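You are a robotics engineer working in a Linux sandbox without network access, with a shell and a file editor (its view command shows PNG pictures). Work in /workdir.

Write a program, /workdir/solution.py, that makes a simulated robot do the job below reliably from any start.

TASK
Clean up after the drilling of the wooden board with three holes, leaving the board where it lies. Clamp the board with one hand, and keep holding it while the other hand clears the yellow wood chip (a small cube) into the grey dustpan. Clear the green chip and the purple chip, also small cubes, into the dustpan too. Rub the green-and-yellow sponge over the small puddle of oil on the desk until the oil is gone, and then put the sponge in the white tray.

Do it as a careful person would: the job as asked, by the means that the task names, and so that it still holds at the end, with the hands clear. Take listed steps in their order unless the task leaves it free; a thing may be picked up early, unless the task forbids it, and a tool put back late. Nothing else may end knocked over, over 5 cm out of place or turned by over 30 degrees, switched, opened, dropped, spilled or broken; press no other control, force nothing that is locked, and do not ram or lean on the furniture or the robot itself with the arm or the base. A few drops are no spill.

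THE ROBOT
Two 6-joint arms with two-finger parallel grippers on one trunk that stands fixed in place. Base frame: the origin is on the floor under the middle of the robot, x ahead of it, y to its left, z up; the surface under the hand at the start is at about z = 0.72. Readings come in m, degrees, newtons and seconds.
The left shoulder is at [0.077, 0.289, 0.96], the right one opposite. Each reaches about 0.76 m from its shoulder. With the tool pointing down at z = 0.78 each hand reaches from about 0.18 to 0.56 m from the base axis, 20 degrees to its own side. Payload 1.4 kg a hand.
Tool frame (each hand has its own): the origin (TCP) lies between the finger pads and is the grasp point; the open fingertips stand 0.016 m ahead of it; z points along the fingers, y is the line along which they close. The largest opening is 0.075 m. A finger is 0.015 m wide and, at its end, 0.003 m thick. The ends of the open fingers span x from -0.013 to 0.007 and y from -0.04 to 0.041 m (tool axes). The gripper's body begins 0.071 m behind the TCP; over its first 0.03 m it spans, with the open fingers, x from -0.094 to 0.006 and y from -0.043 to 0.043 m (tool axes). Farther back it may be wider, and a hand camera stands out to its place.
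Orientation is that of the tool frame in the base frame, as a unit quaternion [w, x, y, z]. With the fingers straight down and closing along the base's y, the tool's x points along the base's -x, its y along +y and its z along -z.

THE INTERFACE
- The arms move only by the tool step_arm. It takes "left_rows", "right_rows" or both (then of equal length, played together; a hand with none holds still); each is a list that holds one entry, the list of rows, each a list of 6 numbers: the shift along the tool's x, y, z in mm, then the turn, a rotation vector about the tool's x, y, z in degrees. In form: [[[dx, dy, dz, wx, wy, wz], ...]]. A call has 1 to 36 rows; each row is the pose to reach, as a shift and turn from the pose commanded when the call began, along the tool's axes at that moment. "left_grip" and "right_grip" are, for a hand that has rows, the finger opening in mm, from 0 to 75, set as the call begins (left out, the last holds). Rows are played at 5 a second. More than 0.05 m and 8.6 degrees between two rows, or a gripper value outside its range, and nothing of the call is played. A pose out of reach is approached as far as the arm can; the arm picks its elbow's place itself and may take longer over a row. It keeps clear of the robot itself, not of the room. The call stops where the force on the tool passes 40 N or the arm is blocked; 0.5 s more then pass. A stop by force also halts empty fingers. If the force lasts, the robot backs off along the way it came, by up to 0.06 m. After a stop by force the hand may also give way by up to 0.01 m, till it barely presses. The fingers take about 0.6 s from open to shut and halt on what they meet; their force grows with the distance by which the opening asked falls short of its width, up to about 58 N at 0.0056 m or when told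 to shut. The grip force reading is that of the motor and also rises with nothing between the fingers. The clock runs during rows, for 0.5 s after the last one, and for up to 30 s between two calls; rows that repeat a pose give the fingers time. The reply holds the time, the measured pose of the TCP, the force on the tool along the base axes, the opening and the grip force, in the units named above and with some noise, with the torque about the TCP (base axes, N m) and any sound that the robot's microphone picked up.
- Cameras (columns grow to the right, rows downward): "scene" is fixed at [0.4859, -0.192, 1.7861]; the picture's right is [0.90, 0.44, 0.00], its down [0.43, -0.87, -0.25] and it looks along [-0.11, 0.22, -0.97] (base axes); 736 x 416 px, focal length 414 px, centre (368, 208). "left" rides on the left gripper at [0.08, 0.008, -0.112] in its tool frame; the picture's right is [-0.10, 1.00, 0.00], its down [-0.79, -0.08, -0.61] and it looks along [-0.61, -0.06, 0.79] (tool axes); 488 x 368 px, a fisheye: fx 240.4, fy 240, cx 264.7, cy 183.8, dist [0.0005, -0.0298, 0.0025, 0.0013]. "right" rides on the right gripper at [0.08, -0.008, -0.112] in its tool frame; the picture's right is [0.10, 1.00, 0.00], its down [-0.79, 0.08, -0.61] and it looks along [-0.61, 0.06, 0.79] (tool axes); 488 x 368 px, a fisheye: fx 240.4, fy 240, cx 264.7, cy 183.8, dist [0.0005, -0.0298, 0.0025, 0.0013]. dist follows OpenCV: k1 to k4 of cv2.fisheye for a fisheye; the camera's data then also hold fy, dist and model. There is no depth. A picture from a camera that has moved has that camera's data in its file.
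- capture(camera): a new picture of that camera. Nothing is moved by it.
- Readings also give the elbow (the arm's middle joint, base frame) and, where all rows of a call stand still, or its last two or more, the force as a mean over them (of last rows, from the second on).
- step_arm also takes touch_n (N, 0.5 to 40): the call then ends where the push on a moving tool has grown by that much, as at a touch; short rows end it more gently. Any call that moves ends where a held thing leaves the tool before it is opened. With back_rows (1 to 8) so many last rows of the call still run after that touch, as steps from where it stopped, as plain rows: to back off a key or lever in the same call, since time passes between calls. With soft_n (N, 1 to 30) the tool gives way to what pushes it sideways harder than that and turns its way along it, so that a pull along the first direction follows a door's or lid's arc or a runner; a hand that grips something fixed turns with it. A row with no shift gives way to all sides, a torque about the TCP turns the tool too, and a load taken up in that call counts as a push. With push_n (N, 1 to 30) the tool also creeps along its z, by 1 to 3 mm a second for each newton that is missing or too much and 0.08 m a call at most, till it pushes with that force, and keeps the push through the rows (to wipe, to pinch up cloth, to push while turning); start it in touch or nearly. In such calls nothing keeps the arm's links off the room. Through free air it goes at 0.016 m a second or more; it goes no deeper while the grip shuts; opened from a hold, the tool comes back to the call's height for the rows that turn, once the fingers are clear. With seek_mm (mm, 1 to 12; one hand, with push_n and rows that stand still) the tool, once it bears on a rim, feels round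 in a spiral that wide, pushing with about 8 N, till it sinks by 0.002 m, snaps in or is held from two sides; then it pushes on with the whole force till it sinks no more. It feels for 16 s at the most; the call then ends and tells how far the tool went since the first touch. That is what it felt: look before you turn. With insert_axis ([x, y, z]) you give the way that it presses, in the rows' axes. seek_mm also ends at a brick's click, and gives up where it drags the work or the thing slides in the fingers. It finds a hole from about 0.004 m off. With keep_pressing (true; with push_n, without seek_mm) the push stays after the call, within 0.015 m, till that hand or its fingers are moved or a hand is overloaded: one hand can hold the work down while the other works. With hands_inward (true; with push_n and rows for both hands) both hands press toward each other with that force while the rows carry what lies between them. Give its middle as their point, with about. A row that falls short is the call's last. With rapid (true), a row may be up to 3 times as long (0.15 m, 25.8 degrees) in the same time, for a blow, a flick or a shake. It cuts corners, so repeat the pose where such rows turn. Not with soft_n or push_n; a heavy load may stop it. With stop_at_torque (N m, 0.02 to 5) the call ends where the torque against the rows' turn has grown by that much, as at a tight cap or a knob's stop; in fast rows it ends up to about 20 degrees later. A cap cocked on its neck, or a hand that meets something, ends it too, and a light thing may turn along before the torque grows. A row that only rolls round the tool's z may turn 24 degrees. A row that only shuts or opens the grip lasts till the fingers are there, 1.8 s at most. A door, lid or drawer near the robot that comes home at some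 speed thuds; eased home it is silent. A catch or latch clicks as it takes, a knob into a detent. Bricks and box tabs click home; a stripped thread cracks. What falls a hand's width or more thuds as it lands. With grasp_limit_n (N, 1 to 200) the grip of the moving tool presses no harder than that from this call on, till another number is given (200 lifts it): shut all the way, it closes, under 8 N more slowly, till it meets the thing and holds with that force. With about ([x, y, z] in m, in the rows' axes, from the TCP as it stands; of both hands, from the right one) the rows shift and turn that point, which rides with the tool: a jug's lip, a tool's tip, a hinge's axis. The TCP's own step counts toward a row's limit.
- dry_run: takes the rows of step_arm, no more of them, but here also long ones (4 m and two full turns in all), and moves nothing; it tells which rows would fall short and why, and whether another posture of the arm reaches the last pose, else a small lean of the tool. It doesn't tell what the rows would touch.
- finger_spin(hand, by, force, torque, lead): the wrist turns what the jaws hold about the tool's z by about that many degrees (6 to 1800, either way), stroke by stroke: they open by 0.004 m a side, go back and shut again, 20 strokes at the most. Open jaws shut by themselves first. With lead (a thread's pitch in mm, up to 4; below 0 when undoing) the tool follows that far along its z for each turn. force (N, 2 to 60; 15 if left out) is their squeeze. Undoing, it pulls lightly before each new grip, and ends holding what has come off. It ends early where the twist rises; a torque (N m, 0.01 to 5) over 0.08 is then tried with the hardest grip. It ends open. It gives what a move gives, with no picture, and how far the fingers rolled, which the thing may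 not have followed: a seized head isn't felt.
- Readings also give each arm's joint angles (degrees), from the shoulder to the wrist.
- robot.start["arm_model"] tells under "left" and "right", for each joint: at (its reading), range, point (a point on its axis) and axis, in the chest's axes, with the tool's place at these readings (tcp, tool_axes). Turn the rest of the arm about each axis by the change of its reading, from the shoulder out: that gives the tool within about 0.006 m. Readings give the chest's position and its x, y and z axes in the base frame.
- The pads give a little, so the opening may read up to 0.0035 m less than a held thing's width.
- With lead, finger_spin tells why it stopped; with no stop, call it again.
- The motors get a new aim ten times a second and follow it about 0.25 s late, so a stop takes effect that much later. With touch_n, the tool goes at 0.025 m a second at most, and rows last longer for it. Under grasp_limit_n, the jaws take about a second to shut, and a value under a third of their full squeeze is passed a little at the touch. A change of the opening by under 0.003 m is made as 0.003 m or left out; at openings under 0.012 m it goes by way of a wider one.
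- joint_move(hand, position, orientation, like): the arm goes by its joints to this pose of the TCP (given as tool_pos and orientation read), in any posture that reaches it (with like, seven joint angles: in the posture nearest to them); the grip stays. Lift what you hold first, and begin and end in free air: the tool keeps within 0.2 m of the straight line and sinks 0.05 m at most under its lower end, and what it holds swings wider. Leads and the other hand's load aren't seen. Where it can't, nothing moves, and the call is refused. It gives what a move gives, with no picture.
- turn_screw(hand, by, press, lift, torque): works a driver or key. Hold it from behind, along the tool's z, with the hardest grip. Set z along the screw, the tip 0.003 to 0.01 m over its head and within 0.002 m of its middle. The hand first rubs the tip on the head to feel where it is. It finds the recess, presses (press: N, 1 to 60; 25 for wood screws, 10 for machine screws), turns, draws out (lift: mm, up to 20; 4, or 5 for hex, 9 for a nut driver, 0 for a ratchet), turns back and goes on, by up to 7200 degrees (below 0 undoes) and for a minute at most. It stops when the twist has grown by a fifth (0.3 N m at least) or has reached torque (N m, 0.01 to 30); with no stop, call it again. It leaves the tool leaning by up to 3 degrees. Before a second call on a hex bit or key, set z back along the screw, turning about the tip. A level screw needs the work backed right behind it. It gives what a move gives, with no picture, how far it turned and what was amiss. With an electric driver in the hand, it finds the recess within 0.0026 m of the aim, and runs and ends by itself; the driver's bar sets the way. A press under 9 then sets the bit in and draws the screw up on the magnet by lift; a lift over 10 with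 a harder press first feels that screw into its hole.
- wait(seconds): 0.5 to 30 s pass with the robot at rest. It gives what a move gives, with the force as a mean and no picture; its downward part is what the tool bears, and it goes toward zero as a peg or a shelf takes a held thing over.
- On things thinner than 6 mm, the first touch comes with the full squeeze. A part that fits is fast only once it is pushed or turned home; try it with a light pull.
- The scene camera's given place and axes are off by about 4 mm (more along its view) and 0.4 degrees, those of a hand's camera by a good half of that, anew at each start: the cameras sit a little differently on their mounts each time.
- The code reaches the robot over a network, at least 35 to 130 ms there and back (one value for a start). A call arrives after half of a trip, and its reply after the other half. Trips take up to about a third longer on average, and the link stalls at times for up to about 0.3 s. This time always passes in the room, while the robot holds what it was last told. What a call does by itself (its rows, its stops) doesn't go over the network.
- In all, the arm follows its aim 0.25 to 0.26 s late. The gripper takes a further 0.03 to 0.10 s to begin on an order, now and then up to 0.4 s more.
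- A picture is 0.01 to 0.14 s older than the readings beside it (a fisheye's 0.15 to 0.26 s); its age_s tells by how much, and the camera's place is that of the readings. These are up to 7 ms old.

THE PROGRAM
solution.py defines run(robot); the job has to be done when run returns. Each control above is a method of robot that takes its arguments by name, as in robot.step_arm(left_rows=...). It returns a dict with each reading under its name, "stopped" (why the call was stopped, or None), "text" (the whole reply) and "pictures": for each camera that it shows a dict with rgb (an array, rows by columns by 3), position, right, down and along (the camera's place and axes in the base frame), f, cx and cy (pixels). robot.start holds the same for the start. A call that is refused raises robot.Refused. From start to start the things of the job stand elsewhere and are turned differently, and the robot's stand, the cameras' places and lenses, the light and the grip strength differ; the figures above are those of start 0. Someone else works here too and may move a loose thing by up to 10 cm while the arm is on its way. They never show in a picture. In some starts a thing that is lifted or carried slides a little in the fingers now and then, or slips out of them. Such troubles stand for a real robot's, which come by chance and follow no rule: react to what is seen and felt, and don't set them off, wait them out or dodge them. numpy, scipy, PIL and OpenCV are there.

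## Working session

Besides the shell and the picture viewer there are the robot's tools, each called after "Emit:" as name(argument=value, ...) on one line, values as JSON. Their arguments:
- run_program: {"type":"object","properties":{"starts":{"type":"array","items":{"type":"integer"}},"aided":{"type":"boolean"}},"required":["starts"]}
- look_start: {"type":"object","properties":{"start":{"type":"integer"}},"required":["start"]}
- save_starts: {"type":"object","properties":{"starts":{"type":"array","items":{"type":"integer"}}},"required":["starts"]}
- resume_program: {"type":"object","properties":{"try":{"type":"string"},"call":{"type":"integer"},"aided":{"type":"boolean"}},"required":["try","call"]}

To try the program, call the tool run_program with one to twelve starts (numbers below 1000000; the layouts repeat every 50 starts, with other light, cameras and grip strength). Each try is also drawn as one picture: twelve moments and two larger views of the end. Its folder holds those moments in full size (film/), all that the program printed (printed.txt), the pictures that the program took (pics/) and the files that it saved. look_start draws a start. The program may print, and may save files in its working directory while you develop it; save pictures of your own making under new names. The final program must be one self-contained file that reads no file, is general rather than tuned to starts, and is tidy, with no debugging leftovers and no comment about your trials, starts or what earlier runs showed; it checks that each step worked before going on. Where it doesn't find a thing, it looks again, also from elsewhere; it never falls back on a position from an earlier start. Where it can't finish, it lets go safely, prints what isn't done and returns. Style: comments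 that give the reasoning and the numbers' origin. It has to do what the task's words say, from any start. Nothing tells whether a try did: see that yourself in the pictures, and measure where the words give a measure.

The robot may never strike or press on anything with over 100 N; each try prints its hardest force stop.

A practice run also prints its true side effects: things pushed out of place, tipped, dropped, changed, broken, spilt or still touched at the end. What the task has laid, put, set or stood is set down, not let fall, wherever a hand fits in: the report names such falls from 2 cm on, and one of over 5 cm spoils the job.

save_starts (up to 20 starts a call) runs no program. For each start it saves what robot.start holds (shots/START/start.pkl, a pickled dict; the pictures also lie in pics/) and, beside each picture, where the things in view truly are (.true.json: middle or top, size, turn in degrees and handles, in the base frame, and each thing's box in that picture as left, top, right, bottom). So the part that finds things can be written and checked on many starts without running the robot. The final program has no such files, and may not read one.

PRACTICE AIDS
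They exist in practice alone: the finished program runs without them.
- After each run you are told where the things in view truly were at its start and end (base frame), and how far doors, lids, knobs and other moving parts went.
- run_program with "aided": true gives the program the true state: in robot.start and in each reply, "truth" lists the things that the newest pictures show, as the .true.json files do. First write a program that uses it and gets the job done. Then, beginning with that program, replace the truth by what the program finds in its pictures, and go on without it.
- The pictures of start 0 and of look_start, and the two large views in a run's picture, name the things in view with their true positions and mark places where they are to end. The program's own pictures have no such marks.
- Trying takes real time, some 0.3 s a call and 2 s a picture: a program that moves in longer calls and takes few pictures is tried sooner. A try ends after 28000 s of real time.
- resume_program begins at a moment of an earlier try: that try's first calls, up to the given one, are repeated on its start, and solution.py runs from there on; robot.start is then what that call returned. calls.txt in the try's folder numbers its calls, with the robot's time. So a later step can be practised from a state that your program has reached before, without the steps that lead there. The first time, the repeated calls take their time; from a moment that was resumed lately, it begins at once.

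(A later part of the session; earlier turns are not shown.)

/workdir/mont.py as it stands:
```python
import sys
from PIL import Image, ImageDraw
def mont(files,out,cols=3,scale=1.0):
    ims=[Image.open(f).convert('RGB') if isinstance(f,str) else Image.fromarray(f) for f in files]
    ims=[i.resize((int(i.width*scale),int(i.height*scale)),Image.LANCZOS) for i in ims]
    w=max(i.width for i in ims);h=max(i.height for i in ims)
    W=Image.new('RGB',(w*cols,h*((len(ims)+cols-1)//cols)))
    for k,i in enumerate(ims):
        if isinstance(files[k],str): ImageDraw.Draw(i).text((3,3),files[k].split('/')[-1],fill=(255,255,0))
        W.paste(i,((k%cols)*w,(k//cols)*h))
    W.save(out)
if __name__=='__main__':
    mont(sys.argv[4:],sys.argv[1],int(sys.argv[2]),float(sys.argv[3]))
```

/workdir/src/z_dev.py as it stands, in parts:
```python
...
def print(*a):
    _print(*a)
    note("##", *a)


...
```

View /workdir/runs/030_start306/film.png

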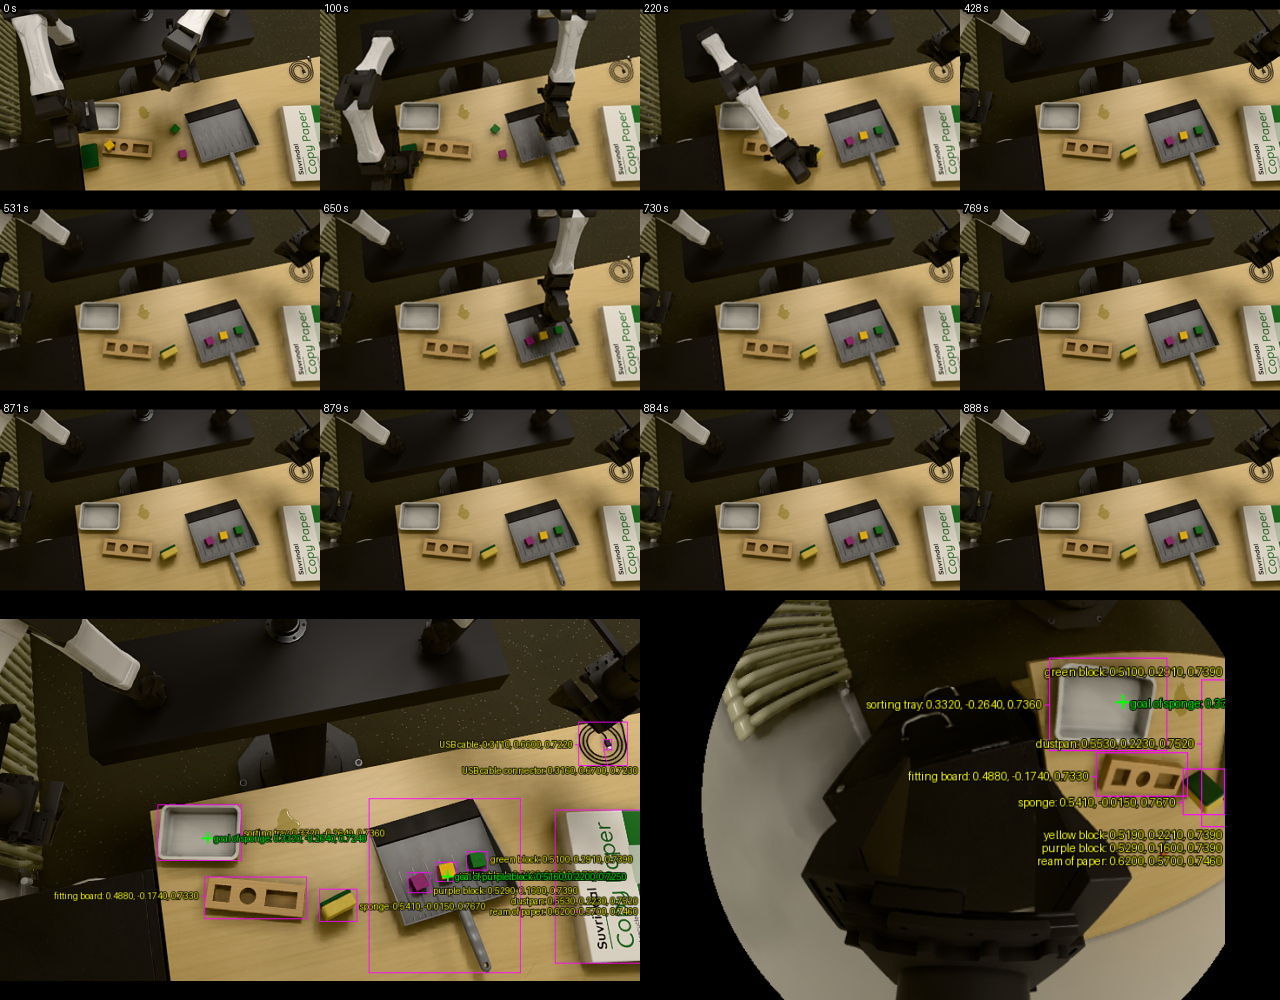

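```bash
cd /workdir && ls runs/030_start306/pics/*right.png | xargs -n1 basename | tr '\n' ' '; echo; grep -v "^  \[" runs/030_start318/log.txt | head -9 | cut -c1-200; python - <<'E'
from mont import mont
from PIL import Image
import numpy as np,glob
P='runs/030_start306/'
f=sorted(glob.glob(P+'pics/*right.png'))
print(f[5:9])
k=[i for i,x in enumerate(f) if int(x.split('/')[-1][:3])>115][:3]
im=Image.open(glob.glob(P+'film/02*')[0]).convert('RGB');w,h=im.size
mont([f[k[1]],f[k[2]],np.array(im.crop((int(w*.3),int(h*.5),int(w*.68),h)).resize((488,368),Image.LANCZOS))],'v/a.png',3,0.85)
E
```

```text
000_right.png 007_right.png 010_right.png 031_right.png 036_right.png 127_right.png 130_right.png 147_right.png 164_right.png 166_right.png 186_right.png 188_right.png 208_right.png 210_right.png 230_right.png 232_right.png 251_right.png 253_right.png 271_right.png 274_right.png 292_right.png 295_right.png 313_right.png 315_right.png 332_right.png 334_right.png 353_right.png 355_right.png 374_right.png 376_right.png 395_right.png 397_right.png 416_right.png 418_right.png 437_right.png 439_right.png 457_right.png 459_right.png 477_right.png 479_right.png 495_right.png 
survey boa(0.543 -0.041 0.720 280) pan(0.453 0.281 0.720 3) tra(0.337 -0.185 0.720 154) spo(0.577 -0.183 0.720 48) yel(0.476 -0.052 0.746 56) gre(0.458 0.073 0.720 57) pur(0.686 0.172 0.720 81) unseen
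plan left yellow 12.3 0.5s pick 2.9 [ 0.461 -0.045  0.767] h-26 l60 c0 partner 6.0 [ 0.555 -0.048  0.751] h+100 l40 c0 gap 30
sight board [-70.1  90.3   0. ] -56.8 dz 0.5 tilt [ 0.5 -0.1] share 0.33
## Setback: the board has been moved
survey boa(0.537 -0.033 0.720 280) pan(0.447 0.289 0.720 3) tra(0.331 -0.177 0.720 154) spo(0.571 -0.175 0.720 48) yel(0.469 -0.044 0.746 56) gre(0.452 0.081 0.720 57) pur(0.680 0.180 0.720 81) unseen
plan left yellow 11.0 0.5s pick 2.2 [ 0.459 -0.039  0.764] h-26 l60 c0 partner 3.8 [ 0.549 -0.04   0.751] h+100 l40 c0 gap 26
plan left yellow 2.1 2.6s pick 0.8 [ 0.46  -0.038  0.766] h-34 l50 c0 partner 0.9 [ 0.551 -0.058  0.766] h+47 l45 c33 gap 59
sight board [ 8.  -6.2  0. ] -1.1 dz 7.4 tilt [ 0.1 -6. ] share 1.00
sight board [ 2.1 -2.3  0. ] 0.1 dz -2.3 tilt [-0.1 -0.3] share 1.00
['runs/030_start306/pics/127_right.png', 'runs/030_start306/pics/130_right.png', 'runs/030_start306/pics/147_right.png', 'runs/030_start306/pics/164_right.png']
```

View /workdir/v/a.png

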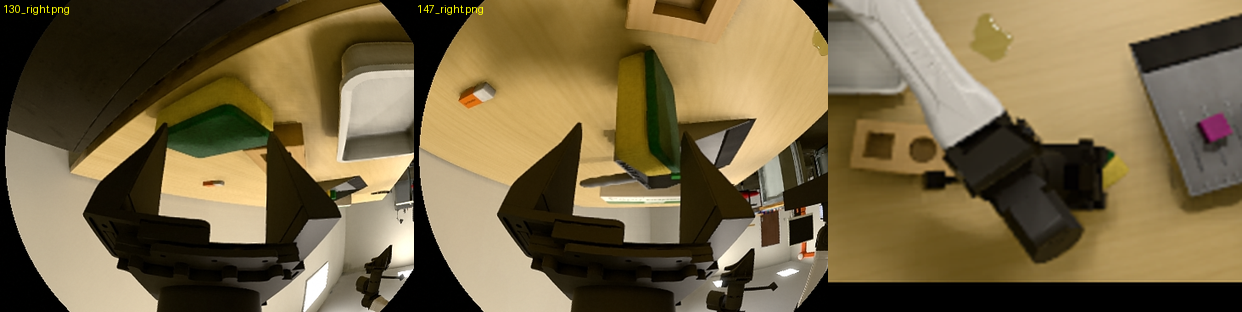

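```bash
cd /workdir; ls; wc -l src/*.py; cat src/a_base.py src/b_arm.py
```

```text
build.sh
dev.py
e1.py
ed.py
exp1.py
exp2.py
exp3.py
exp4.py
exp5.py
exp6.py
exp7.py
exp8.py
kin0.py
log.txt
mock.py
mont.py
old
pics
runs
shots
solution.py
src
start0
t1.py
t10.py
t11.py
t12.py
t13.py
t14.py
t15.py
t16.py
t17.py
t18.py
t19.py
t2.py
t20.py
t21.py
t22.py
t23.py
t24.py
t25.py
t26.py
t27.py
t28.py
t29.py
t3.py
t30.py
t31.py
t32.py
t33.py
t34.py
t35.py
t36.py
t37.py
t38.py
t39.py
t4.py
t40.py
t41.py
t42.py
t43.py
t44.py
t45.py
t46.py
t47.py
t48.py
t49.py
t5.py
t50.py
t6.py
t7.py
t8.py
t9.py
tab.py
v
   80 src/a_base.py
  110 src/b_arm.py
  394 src/c_vis.py
  364 src/d_plan.py
  119 src/e_act.py
  546 src/f_job.py
  114 src/z_dev.py
 1727 total
import collections
import functools
import itertools

import cv2
import numpy as np
from scipy.spatial.transform import Rotation

# ---------------------------------------------------------------- geometry

DESK = 0.72                                   # height of the desk top
SIDE = {"left": 1.0, "right": -1.0}
OTHER = {"left": "right", "right": "left"}
UP = np.array([0.0, 0.0, 1.0])


def turn(axis, angle):
    """Rotation matrices about axis 0, 1 or 2; the angle may be an array."""
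    angle = np.asarray(angle, float)
    i, j = (axis + 1) % 3, (axis + 2) % 3
    R = np.zeros(angle.shape + (3, 3))
    R[..., axis, axis] = 1
    R[..., i, i] = R[..., j, j] = np.cos(angle)
    R[..., j, i] = np.sin(angle)
    R[..., i, j] = -np.sin(angle)
    return R


def pose(p, R):
    p = np.asarray(p, float)
    T = np.zeros(np.broadcast_shapes(p.shape[:-1], R.shape[:-2]) + (4, 4))
    T[..., :3, :3], T[..., :3, 3], T[..., 3, 3] = R, p, 1
    return T


def inv(T):
    return pose(-T[:3, :3].T @ T[:3, 3], T[:3, :3].T)


def apply(T, points):
    return np.asarray(points, float) @ T[:3, :3].T + T[:3, 3]


def shifted(T, by):
    return pose(T[..., :3, 3] + by, T[..., :3, :3])


def rotvec(R):
    return Rotation.from_matrix(R).as_rotvec()


def apart(A, B):
    """Distance (m) and angle (degrees) between two poses."""
    return np.linalg.norm(A[:3, 3] - B[:3, 3]), np.degrees(np.linalg.norm(rotvec(A[:3, :3].T @ B[:3, :3])))


def line(A, B, step=0.01, turn_step=3.0):
    """Poses on the straight way from A to B, without A."""
    distance, angle = apart(A, B)
    n = max(1, int(np.ceil(max(distance / step, angle / turn_step))))
    s = np.arange(1, n + 1)[:, None] / n
    R = A[:3, :3] @ Rotation.from_rotvec(s * rotvec(A[:3, :3].T @ B[:3, :3])).as_matrix()
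    return list(pose(A[:3, 3] + s * (B[:3, 3] - A[:3, 3]), R))


def tool_rot(heading, lean=0.0, cant=0.0):
    """Tool orientation (degrees). All zero: fingers down, camera on the robot's side. lean tips
    the fingers towards the heading, which lowers the camera; cant tips the line of closing."""
    heading, lean, cant = np.radians(heading), np.radians(lean), np.radians(cant)
    return turn(2, heading) @ turn(0, cant) @ turn(1, -lean) @ np.diag([-1.0, 1.0, -1.0])


def placed(place):
    """A thing's place is (x, y, height of its foot, yaw in radians)."""
    return pose(place[:3], turn(2, place[3]))


def grid(*axes):
    """All combinations of the given values, one array for each axis."""
    return np.array(list(itertools.product(*axes)), float).T


# ---------------------------------------------------------------- the arm
# Link lengths (m) and joint ranges as robot.start["arm_model"] gives them. The six angles are:
# swivel, shoulder, elbow, wrist pitch, wrist yaw, roll.

UPPER, FORE, WRIST = 0.264, np.array([0.245, 0, 0.06]), 0.074
HAND = np.array([0.1663, 0, -0.044])          # from the wrist to the TCP
FLANGE = np.array([[0.0, 0, 1], [0, 1, 0], [-1, 0, 0]])
# Some degrees inside the stops. The elbow keeps 11 degrees from straight: nearer, the hand can't be steered.
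LIMIT = np.radians([[-140, -85, 25, -85, -80, -114], [140, 115, 170, 85, 80, 114]])


def foot(hand):
    return np.array([0.06, 0.3 * SIDE[hand], 0.96])


def frames(hand, q):
    """Poses of upper arm, forearm, wrist link and tool."""
    q = np.moveaxis(np.asarray(q, float), -1, 0)
    R1 = turn(2, q[0])
    R2 = R1 @ turn(1, q[1])
    R3 = R2 @ turn(1, q[2] - np.pi / 2)
    R4 = R3 @ turn(1, q[3])
    R6 = R4 @ turn(2, q[4]) @ turn(0, q[5])
    shoulder = foot(hand) + R1 @ [0.02, 0, 0]
    elbow = shoulder + R2 @ [0, 0, UPPER]
    wrist = elbow + R3 @ FORE
    return pose(shoulder, R2), pose(elbow, R3), pose(wrist, R4), pose(wrist + R4 @ [WRIST, 0, 0] + R6 @ HAND, R6 @ FLANGE)


def joints(hand, T):
    """The angles for a tool pose. Out of reach, the elbow comes out 5 degrees from straight, beyond its limit."""
    R6 = T[..., :3, :3] @ FLANGE.T
    w = T[..., :3, 3] - R6 @ HAND - foot(hand)
    swivel = np.arctan2(w[..., 1], w[..., 0])
    M = turn(2, -swivel) @ R6
    pitch = np.arctan2(-M[..., 2, 0], M[..., 0, 0])
    r = np.hypot(w[..., 0], w[..., 1]) - 0.02 - WRIST * np.cos(pitch)
    z = w[..., 2] + WRIST * np.sin(pitch)
    fore = np.linalg.norm(FORE)
    bend = np.arccos(np.clip((r * r + z * z - UPPER ** 2 - fore ** 2) / (2 * UPPER * fore), -1, 0.996))
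    shoulder = np.arctan2(r, z) - np.arctan2(fore * np.sin(bend), UPPER + fore * np.cos(bend))
    elbow = bend + np.arctan2(FORE[2], FORE[0])
    return np.stack([swivel, shoulder, elbow, pitch - (shoulder + elbow - np.pi / 2),
                     np.arcsin(np.clip(M[..., 1, 0], -1, 1)), np.arctan2(-M[..., 1, 2], M[..., 1, 1])], -1)


def slack(q):
    """Degrees from the nearest end of a joint's range; below 0 the pose is out of reach."""
    return np.degrees(np.minimum(q - LIMIT[0], LIMIT[1] - q).min(-1))


def spare(q):
    """How much farther the arm could reach, in m."""
    return (UPPER + np.linalg.norm(FORE)) * (1 - np.cos((q[..., 2] - np.arctan2(FORE[2], FORE[0])) / 2))


def friction(hand, T):
    """By how much each joint stops short of its command, as measured with small steps to and fro.
    The shoulder's share grows with the reach."""
    return np.radians([0.2, 0.2 + 1.07 * np.linalg.norm(T[:2, 3] - foot(hand)[:2]), 0.25, 0.2, 0.25, 0.3])


def push_lead(hand, q, force):
    """By how much each joint has to be commanded ahead for the TCP to push straight down with this force.
    The stiffnesses (N m per radian) come from the force readings against a known lead."""
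    height = frames(hand, q + 1e-4 * np.eye(7, 6))[3][:, 2, 3]
    return force * (height[6] - height[:6]) / 1e-4 / np.array([80, 80, 80, 10, 10, 10])


# The arm's bulk as balls (x, y, z, radius) in the frames above, after the gripper's given
# measures and the arm's outline in the pictures. The first three of a finger are its tip.
FINGER = np.array([[-0.003, 0.002, 0.009, 0.007], [0, 0.003, -0.003, 0.007], [-0.015, 0.003, -0.003, 0.007]]
                  + [[x, 0.006, -0.018, 0.009] for x in (-0.002, -0.019, -0.035)]
                  + [[x, 0.009, -0.036, 0.012] for x in (-0.005, -0.028, -0.051)]
                  + [[x, 0.012, -0.056, 0.014] for x in (-0.006, -0.032, -0.058, -0.083)])
BODY = ([[x, y, -0.074, 0.017] for x in (-0.009, -0.044, -0.079) for y in (-0.032, 0, 0.032)]
        + [[-0.044, 0, z, 0.033] for z in (-0.1, -0.125, -0.15, -0.175)] + [[-0.085, 0, -0.098, 0.018]]
        + [[x, 0, -0.116, 0.009] for x in (0, 0.02, 0.04, 0.06)])                # the camera's stalk
LINKS = (np.array([[0, 0, z, 0.045] for z in (0, 0.06, 0.12, 0.18)]),
         np.array([[0, 0, 0, 0.055], [0.01, 0, 0.05, 0.05]] + [[x, 0, 0.04, 0.05] for x in (0.06, 0.11, 0.16, 0.205)]),
         np.array([[0, 0, 0, 0.048], [0.04, 0, 0.02, 0.036], [0.074, 0, 0.058, 0.044]]))


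def carried(T, balls):
    """Balls given in the frames T, in the base frame."""
    P = balls[:, :3] @ np.swapaxes(T[..., :3, :3], -1, -2) + T[..., None, :3, 3]
    return np.concatenate([P, np.broadcast_to(balls[:, 3:], P.shape[:-1] + (1,))], -1)


def hand_balls(hand, opening):
    finger = FINGER + [0, opening / 2, 0, 0]
    return np.vstack([finger, finger * [1, -1, 1, 1], BODY, [0.087, 0.008 * SIDE[hand], -0.121, 0.017]])


def arm_balls(hand, q, tool_balls):
    parts = [carried(T, balls) for T, balls in zip(frames(hand, q), LINKS + (tool_balls,))]
    return np.concatenate(parts[::-1], -2)


def gaps(A, B):
    """The free room between each of the n arms A and each of the m arms B, as an n by m array."""
    A, b = A.astype(np.float32), B.astype(np.float32).reshape(-1, 4)
    squares = (b[:, :3] ** 2).sum(1)
    out = np.empty((len(A), len(B)))
    for i, a in enumerate(A):
        d = np.sqrt(np.maximum((a[:, :3] ** 2).sum(1)[:, None] + squares - 2 * a[:, :3] @ b[:, :3].T, 0))
        out[i] = ((d - a[:, 3:]).min(0) - b[:, 3]).reshape(len(B), -1).min(1)
    return out
```

```bash
cd /workdir; cat src/c_vis.py
```

```text
# ---------------------------------------------------------------- the things' shapes
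# All in the thing's own frame (origin under its middle), measured in the cameras' pictures.

CHIPS = ("yellow", "green", "purple")
CHIP = 0.03                                   # edge of a chip
BOARD = (0.064, 0.2, 0.026)
SPONGE = (0.09, 0.06, 0.032)
PAN_FLOOR, TRAY_FLOOR = 0.005, 0.004
SQUARE_HOLE, ROUND_HOLE, OBLONG_HOLE = -0.07, -0.014, 0.054    # along the board; all 0.034 wide


def corners(x, y, z0, z1):
    return grid((-x / 2, x / 2), (-y / 2, y / 2), (z0, z1)).T


def rounded(x, y, r, z):
    a = np.radians([0, 45, 90])
    quarter = np.c_[x / 2 - r + r * np.cos(a), y / 2 - r + r * np.sin(a), [z] * 3]
    return np.vstack([quarter * [i, j, 1] for i in (1, -1) for j in (1, -1)])


def ring(points):
    return np.stack([points, np.roll(points, -1, 0)], 1)


def board_rims():
    """The rims of the holes, and for each piece of rim the middle of its hole. The square one comes last."""
    a = np.radians(np.arange(0, 360, 30))
    square = np.array([[-1, -1, 0], [1, -1, 0], [1, 1, 0], [-1, 1, 0]])
    circle = 0.0174 * np.c_[np.cos(a), np.sin(a), 0 * a]
    middles = np.array([[0, y, BOARD[2]] for y in [OBLONG_HOLE] * 4 + [ROUND_HOLE] * 12 + [SQUARE_HOLE] * 4])
    return np.vstack([ring(square * [0.017, 0.032, 0]), ring(circle), ring(square * 0.017)]) + middles[:, None], middles


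RIMS = board_rims()
HULL = {name: corners(CHIP, CHIP, 0, CHIP) for name in CHIPS}
HULL["board"] = corners(BOARD[0], BOARD[1], 0, BOARD[2])
HULL["sponge"] = np.vstack([rounded(0.092, 0.062, 0.007, z) for z in (0.026, 0.032)])   # its green layer
HULL["tray"] = rounded(0.169, 0.119, 0.015, 0.032)               # its rim; the walls mirror the wood
HULL["pan"] = np.array([[x, y, z] for y in (-0.121, 0.121)       # the lip is at +x, the handle at -x
                        for x, z in ((-0.082, 0), (-0.08, 0.051), (0, 0.043), (0.132, 0.002))])
# The point that a thing's patch of colour is centred on, and that patch's area from above.
PATCH = {name: ((0, 0, CHIP / 2), 0.0011) for name in CHIPS}
PATCH.update(board=((0, OBLONG_HOLE, BOARD[2]), 0.0021), sponge=((0, 0, 0.03), 0.0057),
             tray=((0, 0, 0.02), 0.018), pan=((0, 0, 0.01), 0.038))
SYMMETRY = dict({name: 90 for name in CHIPS}, board=360, pan=360, sponge=180, tray=180)
# The mix of red, green and blue that is higher inside a thing's outline than on the desk.
CONTRAST = dict(yellow=(0.2, 0.85, -1), green=(-1, 0, 0), purple=(0, -1, 0), sponge=(-1, 0, 0),
                tray=(-0.7, 0, 0.7), pan=(-1, 0, 0.2), board=(0, -1, 0))
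WORK_AREA = np.array([[0.12, -0.5], [0.92, 0.5]])              # about what the two arms reach


def outline(name, place, eye, covered=True):
    """A thing's edges as seen from eye, in its own frame, and for each a point on its inner side."""
    if name == "board":                       # wood on wood: only the holes stand out, unless a chip covers one
        return [part[:-4] if covered else part for part in RIMS]
    V = HULL[name]
    d = V - apply(inv(placed(place)), eye)
    z = d.mean(0) / np.linalg.norm(d.mean(0))
    across = np.linalg.svd(z[None])[2][1:]
    flat = d @ across.T / np.maximum(d @ z, 1e-3)[:, None]
    order = cv2.convexHull(flat.astype(np.float32), returnPoints=False)[:, 0]
    return ring(V[order]), np.tile(V.mean(0), (len(order), 1))


def surface(things, name, xy):
    """Height of what the named thing rests on at xy."""
    for base, low, high, top in (("board", (-0.032, -0.1), (0.032, 0.1), BOARD[2]),
                                 ("pan", (-0.08, -0.12), (0.1, 0.12), PAN_FLOOR),
                                 ("tray", (-0.073, -0.048), (0.073, 0.048), TRAY_FLOOR)):
        if name not in ("board", "pan", "tray") and base in things:
            p = apply(inv(placed(things[base])), [xy[0], xy[1], 0])[:2]
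            if within(p, (low, high)):
                return DESK + top
    return DESK


# ---------------------------------------------------------------- seeing

def sample(image, uv):
    uv = np.asarray(uv, np.float32)
    flat = uv.reshape(len(uv), -1, 2)
    out = cv2.remap(image, flat, None, cv2.INTER_LINEAR, borderMode=cv2.BORDER_REPLICATE)
    return out.reshape(uv.shape[:-1] + image.shape[2:])


def contours(mask, least):
    """The outlines of those patches that are at least so many pixels thick."""
    mask = cv2.morphologyEx(mask.astype(np.uint8), cv2.MORPH_OPEN, np.ones((least, least), np.uint8))
    return cv2.findContours(mask, cv2.RETR_EXTERNAL, cv2.CHAIN_APPROX_NONE)[0]


def within(points, bounds):
    return np.all(points > bounds[0]) and np.all(points < bounds[1])


def camera_pose(picture):
    u, _, vt = np.linalg.svd(np.stack([picture["right"], picture["down"], picture["along"]], 1))
    return pose(picture["position"], u @ vt)


class View:
    """One picture. Colours are taken relative to the desk's, which undoes light and colour cast."""

    def __init__(self, picture, arms=(), bias=0.0, mount=None, opening=0.0):
        self.rgb = np.asarray(picture["rgb"])
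        self.T = shifted(camera_pose(picture), bias)
        self.f = np.array([picture["f"], picture.get("fy", picture["f"])], float)
        self.c = np.array([picture["cx"], picture["cy"]], float)
        self.k = np.array(picture["dist"], float) if picture.get("model") == "fisheye" else None
        self.tool = None if mount is None else self.T @ inv(mount)
        self.doubt = 10 if mount is None else 54                 # px; a hand is off by up to 6 degrees and 25 mm
        self.covered = True                   # whether the yellow chip may lie on the board's square hole
        image = cv2.GaussianBlur(self.rgb.astype(np.float32), (0, 0), 0.8) + 2
        self.open = np.zeros(image.shape[:2], np.float32)        # 1 where the desk can be seen
        self.open[3:-3, 3:-3] = 1
        for *middle, radius in arms:
            ahead = apply(inv(self.T), middle)[2]
            if ahead > 2 * radius:
                cv2.circle(self.open, self.project(middle).round().astype(int), int(self.f[0] * (radius + 0.006) / ahead), 0, -1)
        if mount is not None:
            self.open[self.own_hand(mount, opening) > 0] = 0
            v, u = np.indices(self.open.shape)
            self.open[np.hypot(u - self.c[0], v - self.c[1]) > 1.04 * self.f[0]] = 0      # beyond the lens's circle
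        r, g, b = np.moveaxis(image, -1, 0)
        wood = (self.open > 0) & (g > 70) & (r > 1.35 * b) & (r < 3.5 * b) & (r > 0.9 * g) & (r < 1.5 * g)
        self.image = image / np.median(image[wood] if wood.any() else image[self.open > 0], 0)
        logs = np.log(self.image + 0.02)
        self.light = logs[..., 1]
        self.red, self.blue = logs[..., 0] - self.light, logs[..., 2] - self.light
        self.tint = self.blue + 1.2 * self.red                   # low on oil, but not in shade, which also reddens
        self.pale = self.blue > 0.2 + 0.35 * np.clip(self.light, 0, 0.35)     # more so than the desk's sheen

    def correct(self, shift, swing):
        """Takes over the hand's error as a look from nearby has shown it."""
        true = pose(self.tool[:3, 3] + shift, swing @ self.tool[:3, :3])
        self.T, self.tool, self.doubt = true @ inv(self.tool) @ self.T, true, 24

    def project(self, points, T=None):
        T = self.T if T is None else T
        X = (np.asarray(points, float) - T[:3, 3]) @ T[:3, :3]
        if self.k is None:
            return X[..., :2] / X[..., 2:] * self.f + self.c
        r = np.maximum(np.hypot(X[..., 0], X[..., 1]), 1e-9)
        angle = np.minimum(np.arctan2(r, X[..., 2]), 1.8)        # the lens model folds back farther out
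        return X[..., :2] * (angle * self.stretch(angle) / r)[..., None] * self.f + self.c

    def stretch(self, angle):
        return np.polyval(np.r_[self.k[::-1], 1], angle ** 2)

    def on_plane(self, uv, z):
        """Where the rays of these pixels meet the level z (far off, for rays that don't)."""
        m = (np.asarray(uv, float) - self.c) / self.f
        ahead = np.ones_like(m[..., :1])
        if self.k is not None:
            angle = bent = np.maximum(np.linalg.norm(m, axis=-1, keepdims=True), 1e-9)
            for _ in range(8):
                angle = bent / self.stretch(angle)
            m, ahead = m * np.sin(angle) / bent, np.cos(angle)
        d = np.concatenate([m, ahead], -1) @ self.T[:3, :3].T
        return self.T[:3, 3] + d * (z - self.T[2, 3]) / np.minimum(d[..., 2:], -1e-3)

    def own_hand(self, mount, opening):
        """The pixels that the camera's own gripper covers."""
        finger = np.array([[0.008, 0, 0.017], [-0.012, 0, 0.017], [0.008, 0.004, 0.017], [0.008, 0.025, -0.055],
                           [0.008, 0.025, -0.066], [0.008, 0, -0.066], [-0.094, 0, -0.06]]) + [0, opening / 2, 0]
        body = grid((0.009, -0.094), (-0.055, 0.055), (-0.062, -0.2)).T
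        mask = np.zeros(self.rgb.shape[:2], np.uint8)
        for V in (finger, finger * [1, -1, 1], body):
            dense = np.linspace(V[:, None], V[None], 5).reshape(-1, 3)
            cv2.fillConvexPoly(mask, cv2.convexHull(self.project(dense, mount).round().astype(np.int32)), 1)
        return cv2.dilate(mask, np.ones((9, 9), np.uint8))

    def colour(self, name):
        """The pixels that have the thing's colour. The limits lie about halfway to the desk's."""
        light, red, blue = self.light, self.red, self.blue
        if name == "purple":
            return (red > 0.45) & (blue > 0.6) & (light + red > -1.7)
        if name in ("green", "sponge"):
            return (red < -0.5) & (light > -1.9)
        if name == "yellow":                  # in the shade, lit by the desk, wood is nearly as yellow
            return (blue < -0.8 + np.clip(1.75 * light, -0.7, 0)) & (np.abs(red - 0.1) < 0.22) & (light > -1.3)
        if name == "board":                   # a hole: wood, darker than all within a hole's width
            width = int(0.05 * self.f[0] / (self.T[2, 3] - DESK)) | 1
            around = cv2.morphologyEx(light, cv2.MORPH_CLOSE, cv2.getStructuringElement(cv2.MORPH_ELLIPSE, (width, width)))
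            return (light < around - 0.2) & (blue < 0.15) & (red > 0)
        return self.pale & (red < 0) & (light > -0.9)            # the pan's and the tray's grey

    def patches(self, name):
        """Middles of the patches of colour that are about the thing's size."""
        anchor, area = PATCH[name]
        found = []
        for contour in contours(self.colour(name) * self.open, 3):
            points = self.on_plane(contour[:, 0], DESK + anchor[2])
            m = cv2.moments((points[:, :2] * 1000).astype(np.float32))
            if 0.2 < m["m00"] * 1e-6 / area < (4 if name in CHIPS else 2):
                xy = np.array([m["m10"], m["m01"]]) / m["m00"] / 1000
                if within(xy, WORK_AREA):
                    found.append(self.project([xy[0], xy[1], DESK + anchor[2]]))
        return found

    def edge_samples(self, name, place, T=None):
        """Points along the outline: in the thing's frame, in the picture, and their outward normals."""
        T = self.T if T is None else T
        at = placed(place)
        edges, inner = outline(name, place, T[:3, 3], self.covered)
        ends = self.project(apply(at, edges), T)
        counts = np.clip(np.linalg.norm(ends[:, 1] - ends[:, 0], axis=1) / 3, 1, 12).astype(int)
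        k = np.repeat(np.arange(len(edges)), counts)
        along = edges[k, 1] - edges[k, 0]
        P = edges[k, 0] + np.concatenate([0.1 + 0.8 * (np.arange(n) + 0.5) / n for n in counts])[:, None] * along
        uv = self.project(apply(at, P), T)
        t = self.project(apply(at, P + 0.01 * along), T) - uv
        N = np.c_[t[:, 1], -t[:, 0]] / np.maximum(np.linalg.norm(t, axis=1, keepdims=True), 1e-9)
        inward = self.project(apply(at, P + 0.01 * (inner[k] - P)), T) - uv
        return P, uv, N * -np.sign((inward * N).sum(1))[:, None]

    def match(self, name, guesses, span):
        """Slides the outline of each guessed place by up to span pixels; gives the best score, place and shift."""
        if name == "board":
            inside = -np.clip(self.light, -1.2, 0.4) / 0.25
        elif name == "pan":                   # grey, or the black of its lip and shaded walls
            inside = self.pale | (self.light < -1.1)
        else:
            inside = self.colour(name)
        blur = 1.0 if self.tool is None else 1.8                 # a hand's unknown tilt distorts the outline
        inside = cv2.GaussianBlur(inside.astype(np.float32), (0, 0), blur)
        steps = np.linspace(-span, span, 2 * int(np.ceil(span / 2)) + 1)
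        shifts = grid(steps, steps).T[:, None]
        best = (-1.0, None, None)
        for place in guesses:
            at = placed(place)
            _, uv, N = self.edge_samples(name, place)
            seen = sample(self.open, uv + shifts)
            step = np.clip(sample(inside, uv - 2.5 * blur * N + shifts) - sample(inside, uv + 2.5 * blur * N + shifts), -0.3, 1)
            score = (step * seen).sum(1) / np.maximum(seen.sum(1), 0.4 * len(uv))
            if name == "pan":                 # its outline is nearly square: the black lip tells the front
                lip, floor = (sample(self.light, self.project(apply(at, grid([x], (-0.08, -0.04, 0, 0.04, 0.08), [0.004]).T)) + shifts)
                              for x in (0.11, 0.06))
                score = 0.7 * score + 0.3 * np.clip(floor - lip, 0, 1).mean(1)
            score -= 0.04 * np.linalg.norm(shifts[:, 0], axis=1) / span      # no sliding along a half-hidden outline
            i = score.argmax()
            if score[i] > best[0]:
                best = (score[i], place, shifts[i, 0])
        return best

    def edges_near(self, name, place, T, reach):
        """For each point of the outline the sharpest step of colour within reach pixels across it."""
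        P, uv, N = self.edge_samples(name, place, T)
        steps = np.arange(-reach - 1, reach + 1.01, 0.5)
        profile = sample(self.image, uv[:, None] + steps[:, None] * N[:, None]) @ np.array(CONTRAST[name])
        drop, at = profile[:, :-4] - profile[:, 4:], steps[2:-2]
        i = np.clip((drop * np.exp(-0.5 * (at / reach) ** 2)).argmax(1), 1, len(at) - 2)
        a, b, c = (drop[np.arange(len(drop)), i + j] for j in (-1, 0, 1))
        offset = at[i] + 0.5 * np.clip(0.5 * (a - c) / np.minimum(a - 2 * b + c, -1e-6), -1, 1)
        seen = sample(self.open, uv) > 0.99
        return P, uv + offset[:, None] * N, N, seen * np.clip((b - 0.03) / 0.07, 0, 1), seen

    def fit(self, name, place, shift):
        """Fits the thing's place to its edges. A hand's true height and tilt differ from the readings
        by some mm and degrees, so they are fitted too. Gives the share of the outline that fits,
        the place, and the true pose of the camera."""
        pivot = (self.T if self.tool is None else self.tool)[:3, 3]
        spread = np.r_[0.05, 0.05, 0.5, (0.009, 0.045, 0.045) if self.tool is not None else (1e-6,) * 3]

        def unpack(x):
            R = Rotation.from_rotvec([x[4], x[5], 0]).as_matrix()
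            camera = pose(pivot + R @ (self.T[:3, 3] - pivot) + x[3] * UP, R @ self.T[:3, :3])
            return place + [x[0], x[1], 0, x[2]], camera

        def miss(x):
            at, camera = unpack(x)
            return ((self.project(apply(placed(at), P), camera) - uv) * N).sum(1)

        def solve(x, weight, outlier):
            for _ in range(3):
                r = miss(x)
                J = np.stack([(miss(x + e) - r) / 1e-5 for e in np.eye(6) * 1e-5], 1)
                w = weight / (1 + (r / outlier) ** 2) ** 2 / 1.5 ** 2              # edges are good to 1.5 px
                x = x - np.linalg.solve(J.T @ (J * w[:, None]) + np.diag(spread ** -2.0), J.T @ (w * r) + x / spread ** 2)
            return x

        P, uv, N = self.edge_samples(name, place)
        uv = uv + shift
        x = solve(np.zeros(6), 0.1 * sample(self.open, uv) + 0.01, np.inf)         # first the outline as it was matched
        for reach in (10, 8, 6, 4, 2.5, 2.5) if self.tool is not None else (3, 2.5, 2):
            P, uv, N, weight, seen = self.edges_near(name, *unpack(x), reach)
            x = solve(x, weight, 0.35 * reach)
        share = (weight * (np.abs(miss(x)) < 1.3)).sum() / max(seen.sum(), 0.4 * len(seen))
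        return (share, *unpack(x))

    def find(self, name, things, expected=None, least=0.0):
        """Looks for a thing: all over the picture, or round the place where it is expected.
        Gives its place and the camera's true pose, or None. A find rates 2.5 at best, and has to rate least."""
        anchor = np.array(PATCH[name][0])
        self.covered = "yellow" not in things or things["yellow"][2] == DESK + BOARD[2]
        found = []

        def judge(score, place, shift, trust=0.0):
            if score > 0.45:
                share, place, camera = self.fit(name, place, shift)
                # A hand may see a thing beside what it is known to lie on.
                afloat = abs(place[2] - surface(things, name, place[:2])) > 0.01 and not (trust and self.tool is not None)
                # A corner of the sponge has the colours of two of the chips.
                on_sponge = name in CHIPS and "sponge" in things and np.all(np.abs(apply(inv(placed(things["sponge"])), place[:3])) < (0.05, 0.035, 1))
                astray = expected is not None and np.linalg.norm(place[:2] - expected[:2]) > 0.15    # it is moved by 0.1 m at most
                if share > 0.45 and not (afloat or on_sponge or astray):
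                    in_view = sample(self.open, self.edge_samples(name, place, camera)[1]).mean()
                    found.append((score + share + 0.5 * in_view + trust, place, camera))

        if expected is not None:
            judge(*self.match(name, [expected + [0, 0, 0, a] for a in np.radians([-8, -4, 0, 4, 8])], self.doubt), trust=0.25)
        if not found or found[0][0] < 2:
            for uv in self.patches(name):
                z = surface(things, name, self.on_plane(uv, DESK + BOARD[2] + anchor[2]))
                if z != DESK + BOARD[2]:
                    z = surface(things, name, self.on_plane(uv, DESK + anchor[2]))
                middle = self.on_plane(uv, z + anchor[2])
                yaws = np.radians(np.arange(0, SYMMETRY[name], 6))
                guesses = [np.r_[(middle - turn(2, yaw) @ anchor)[:2], z, yaw] for yaw in yaws]
                span = {"pan": 0.04, "tray": 0.025}.get(name, 0.012) * self.f[0] / np.linalg.norm(middle - self.T[:3, 3])
                judge(*self.match(name, guesses, span))
        rating, *best = max(found, key=lambda entry: entry[0], default=[-1])
        return best if rating >= least else None

    def bare(self, things):
        """The pixels of the desk that neither an arm nor a known thing covers."""
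        parts = contours((self.wood() & (self.light > -0.5)) * self.open, 7)      # the floor is brown too, but darker
        largest = max(map(cv2.contourArea, parts), default=0)
        mask = np.ones(self.open.shape, np.uint8)
        if largest:
            cv2.fillConvexPoly(mask, cv2.convexHull(np.vstack([c for c in parts if cv2.contourArea(c) > largest / 10])), 0)
        for name, place in things.items():
            for V in [HULL[name]] + [corners(sx, sy, 0, top) + [x, y, 0] for x, y, sx, sy, top in BOXES[name]]:
                V = apply(placed(place), V + 0.007 * np.sign(V - V.mean(0)))
                cv2.fillConvexPoly(mask, cv2.convexHull(self.project(V).round().astype(np.int32)), 1)
        return (self.open > 0) & (mask == 0)

    def wood(self):
        return (np.abs(self.red - 0.08) < 0.25) & (self.blue > -0.8) & ~self.pale & (self.light > -1)

    def on_desk(self, contour):
        return self.on_plane(contour[:, 0], DESK)[:, :2].astype(np.float32)

    def oil(self, things):
        """The outlines of the patches of oil, the largest first. Oil takes a third of the blue out
        of the wood's colour, with a sharp rim, whereas the light that yellow things throw on it
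        fades softly. A glare, which may cover all but that rim, counts where oil is beside it."""
        bare = self.bare(things)
        size = 0.05 * self.f[0] / (self.T[2, 3] - DESK)
        desk = bare & self.wood()
        wet = np.zeros_like(desk)
        for _ in range(2):                    # compared with the dry wood round about
            dry = (desk & ~wet).astype(np.float32)
            light, tint = (values - cv2.GaussianBlur(values * dry, (0, 0), size) / (cv2.GaussianBlur(dry, (0, 0), size) + 1e-6)
                           for values in (self.light, self.tint))
            oily = desk & (tint < -0.17) & (np.abs(light) < 0.3)
            near = cv2.distanceTransform(1 - oily.astype(np.uint8), cv2.DIST_L2, 3) < 0.7 * size
            glare = bare & near & (self.blue > 0.2) & (light > 0.05) & (light + tint > 0.22)
            wet = oily | glare
        rim = cv2.morphologyEx(self.tint - light * glare, cv2.MORPH_GRADIENT, np.ones((5, 5)))
        found = []
        for contour in contours(cv2.morphologyEx(wet.astype(np.uint8), cv2.MORPH_CLOSE, np.ones((4, 4))), 3):
            u, v = contour[:, 0].T
            points = self.on_desk(contour)
            if np.percentile(rim[v, u], 35) > 0.18 and oily[v, u].mean() > 0.15 and within(points, WORK_AREA):
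                found.append(points)
        return sorted(found, key=cv2.contourArea, reverse=True)

    def drops(self, things):
        """The points of oil that are too small for an outline, yellow or glinting. A drop of 2 mm
        changes the tint by 0.27; the camera's grain changes it by 0.15 at most."""
        block = np.ones((11, 11), np.uint8)
        wood = cv2.morphologyEx(self.wood().astype(np.uint8), cv2.MORPH_CLOSE, block)
        desk = cv2.erode(wood & self.bare(things), block) > 0
        change = np.maximum(*(cv2.morphologyEx(self.tint, way, block) for way in (cv2.MORPH_BLACKHAT, cv2.MORPH_TOPHAT)))
        v, u = np.nonzero(desk & (change > 0.2))
        return self.on_plane(np.c_[u, v], DESK)[:, :2]

    def clutter(self, things):
        """Boxes round whatever else shows on the desk that is neither wood nor shade. Heights can't
        be seen from above, so a thing is taken to be as high as it is wide, up to 0.06 m."""
        foreign = self.pale | (np.abs(self.red - 0.08) > 0.3) | (self.blue < -1.1) | (self.light < -1.5)
        known = np.array([place[:2] for place in things.values()]).reshape(-1, 2)
        boxes = []
        for contour in contours(self.bare(things) & foreign, 4):
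            points = self.on_desk(contour)
            (x, y), size, yaw = cv2.minAreaRect(points)
            covers = np.abs((known - (x, y)) @ turn(2, np.radians(yaw))[:2, :2]) < np.array(size) / 2 + 0.02
            if any(within(p, WORK_AREA) for p in points) and not covers.all(1).any():
                boxes.append((x, y, np.radians(yaw), size[0] / 2, size[1] / 2, DESK + min(*size, 0.06)))
        return np.reshape(boxes, (-1, 6))
```

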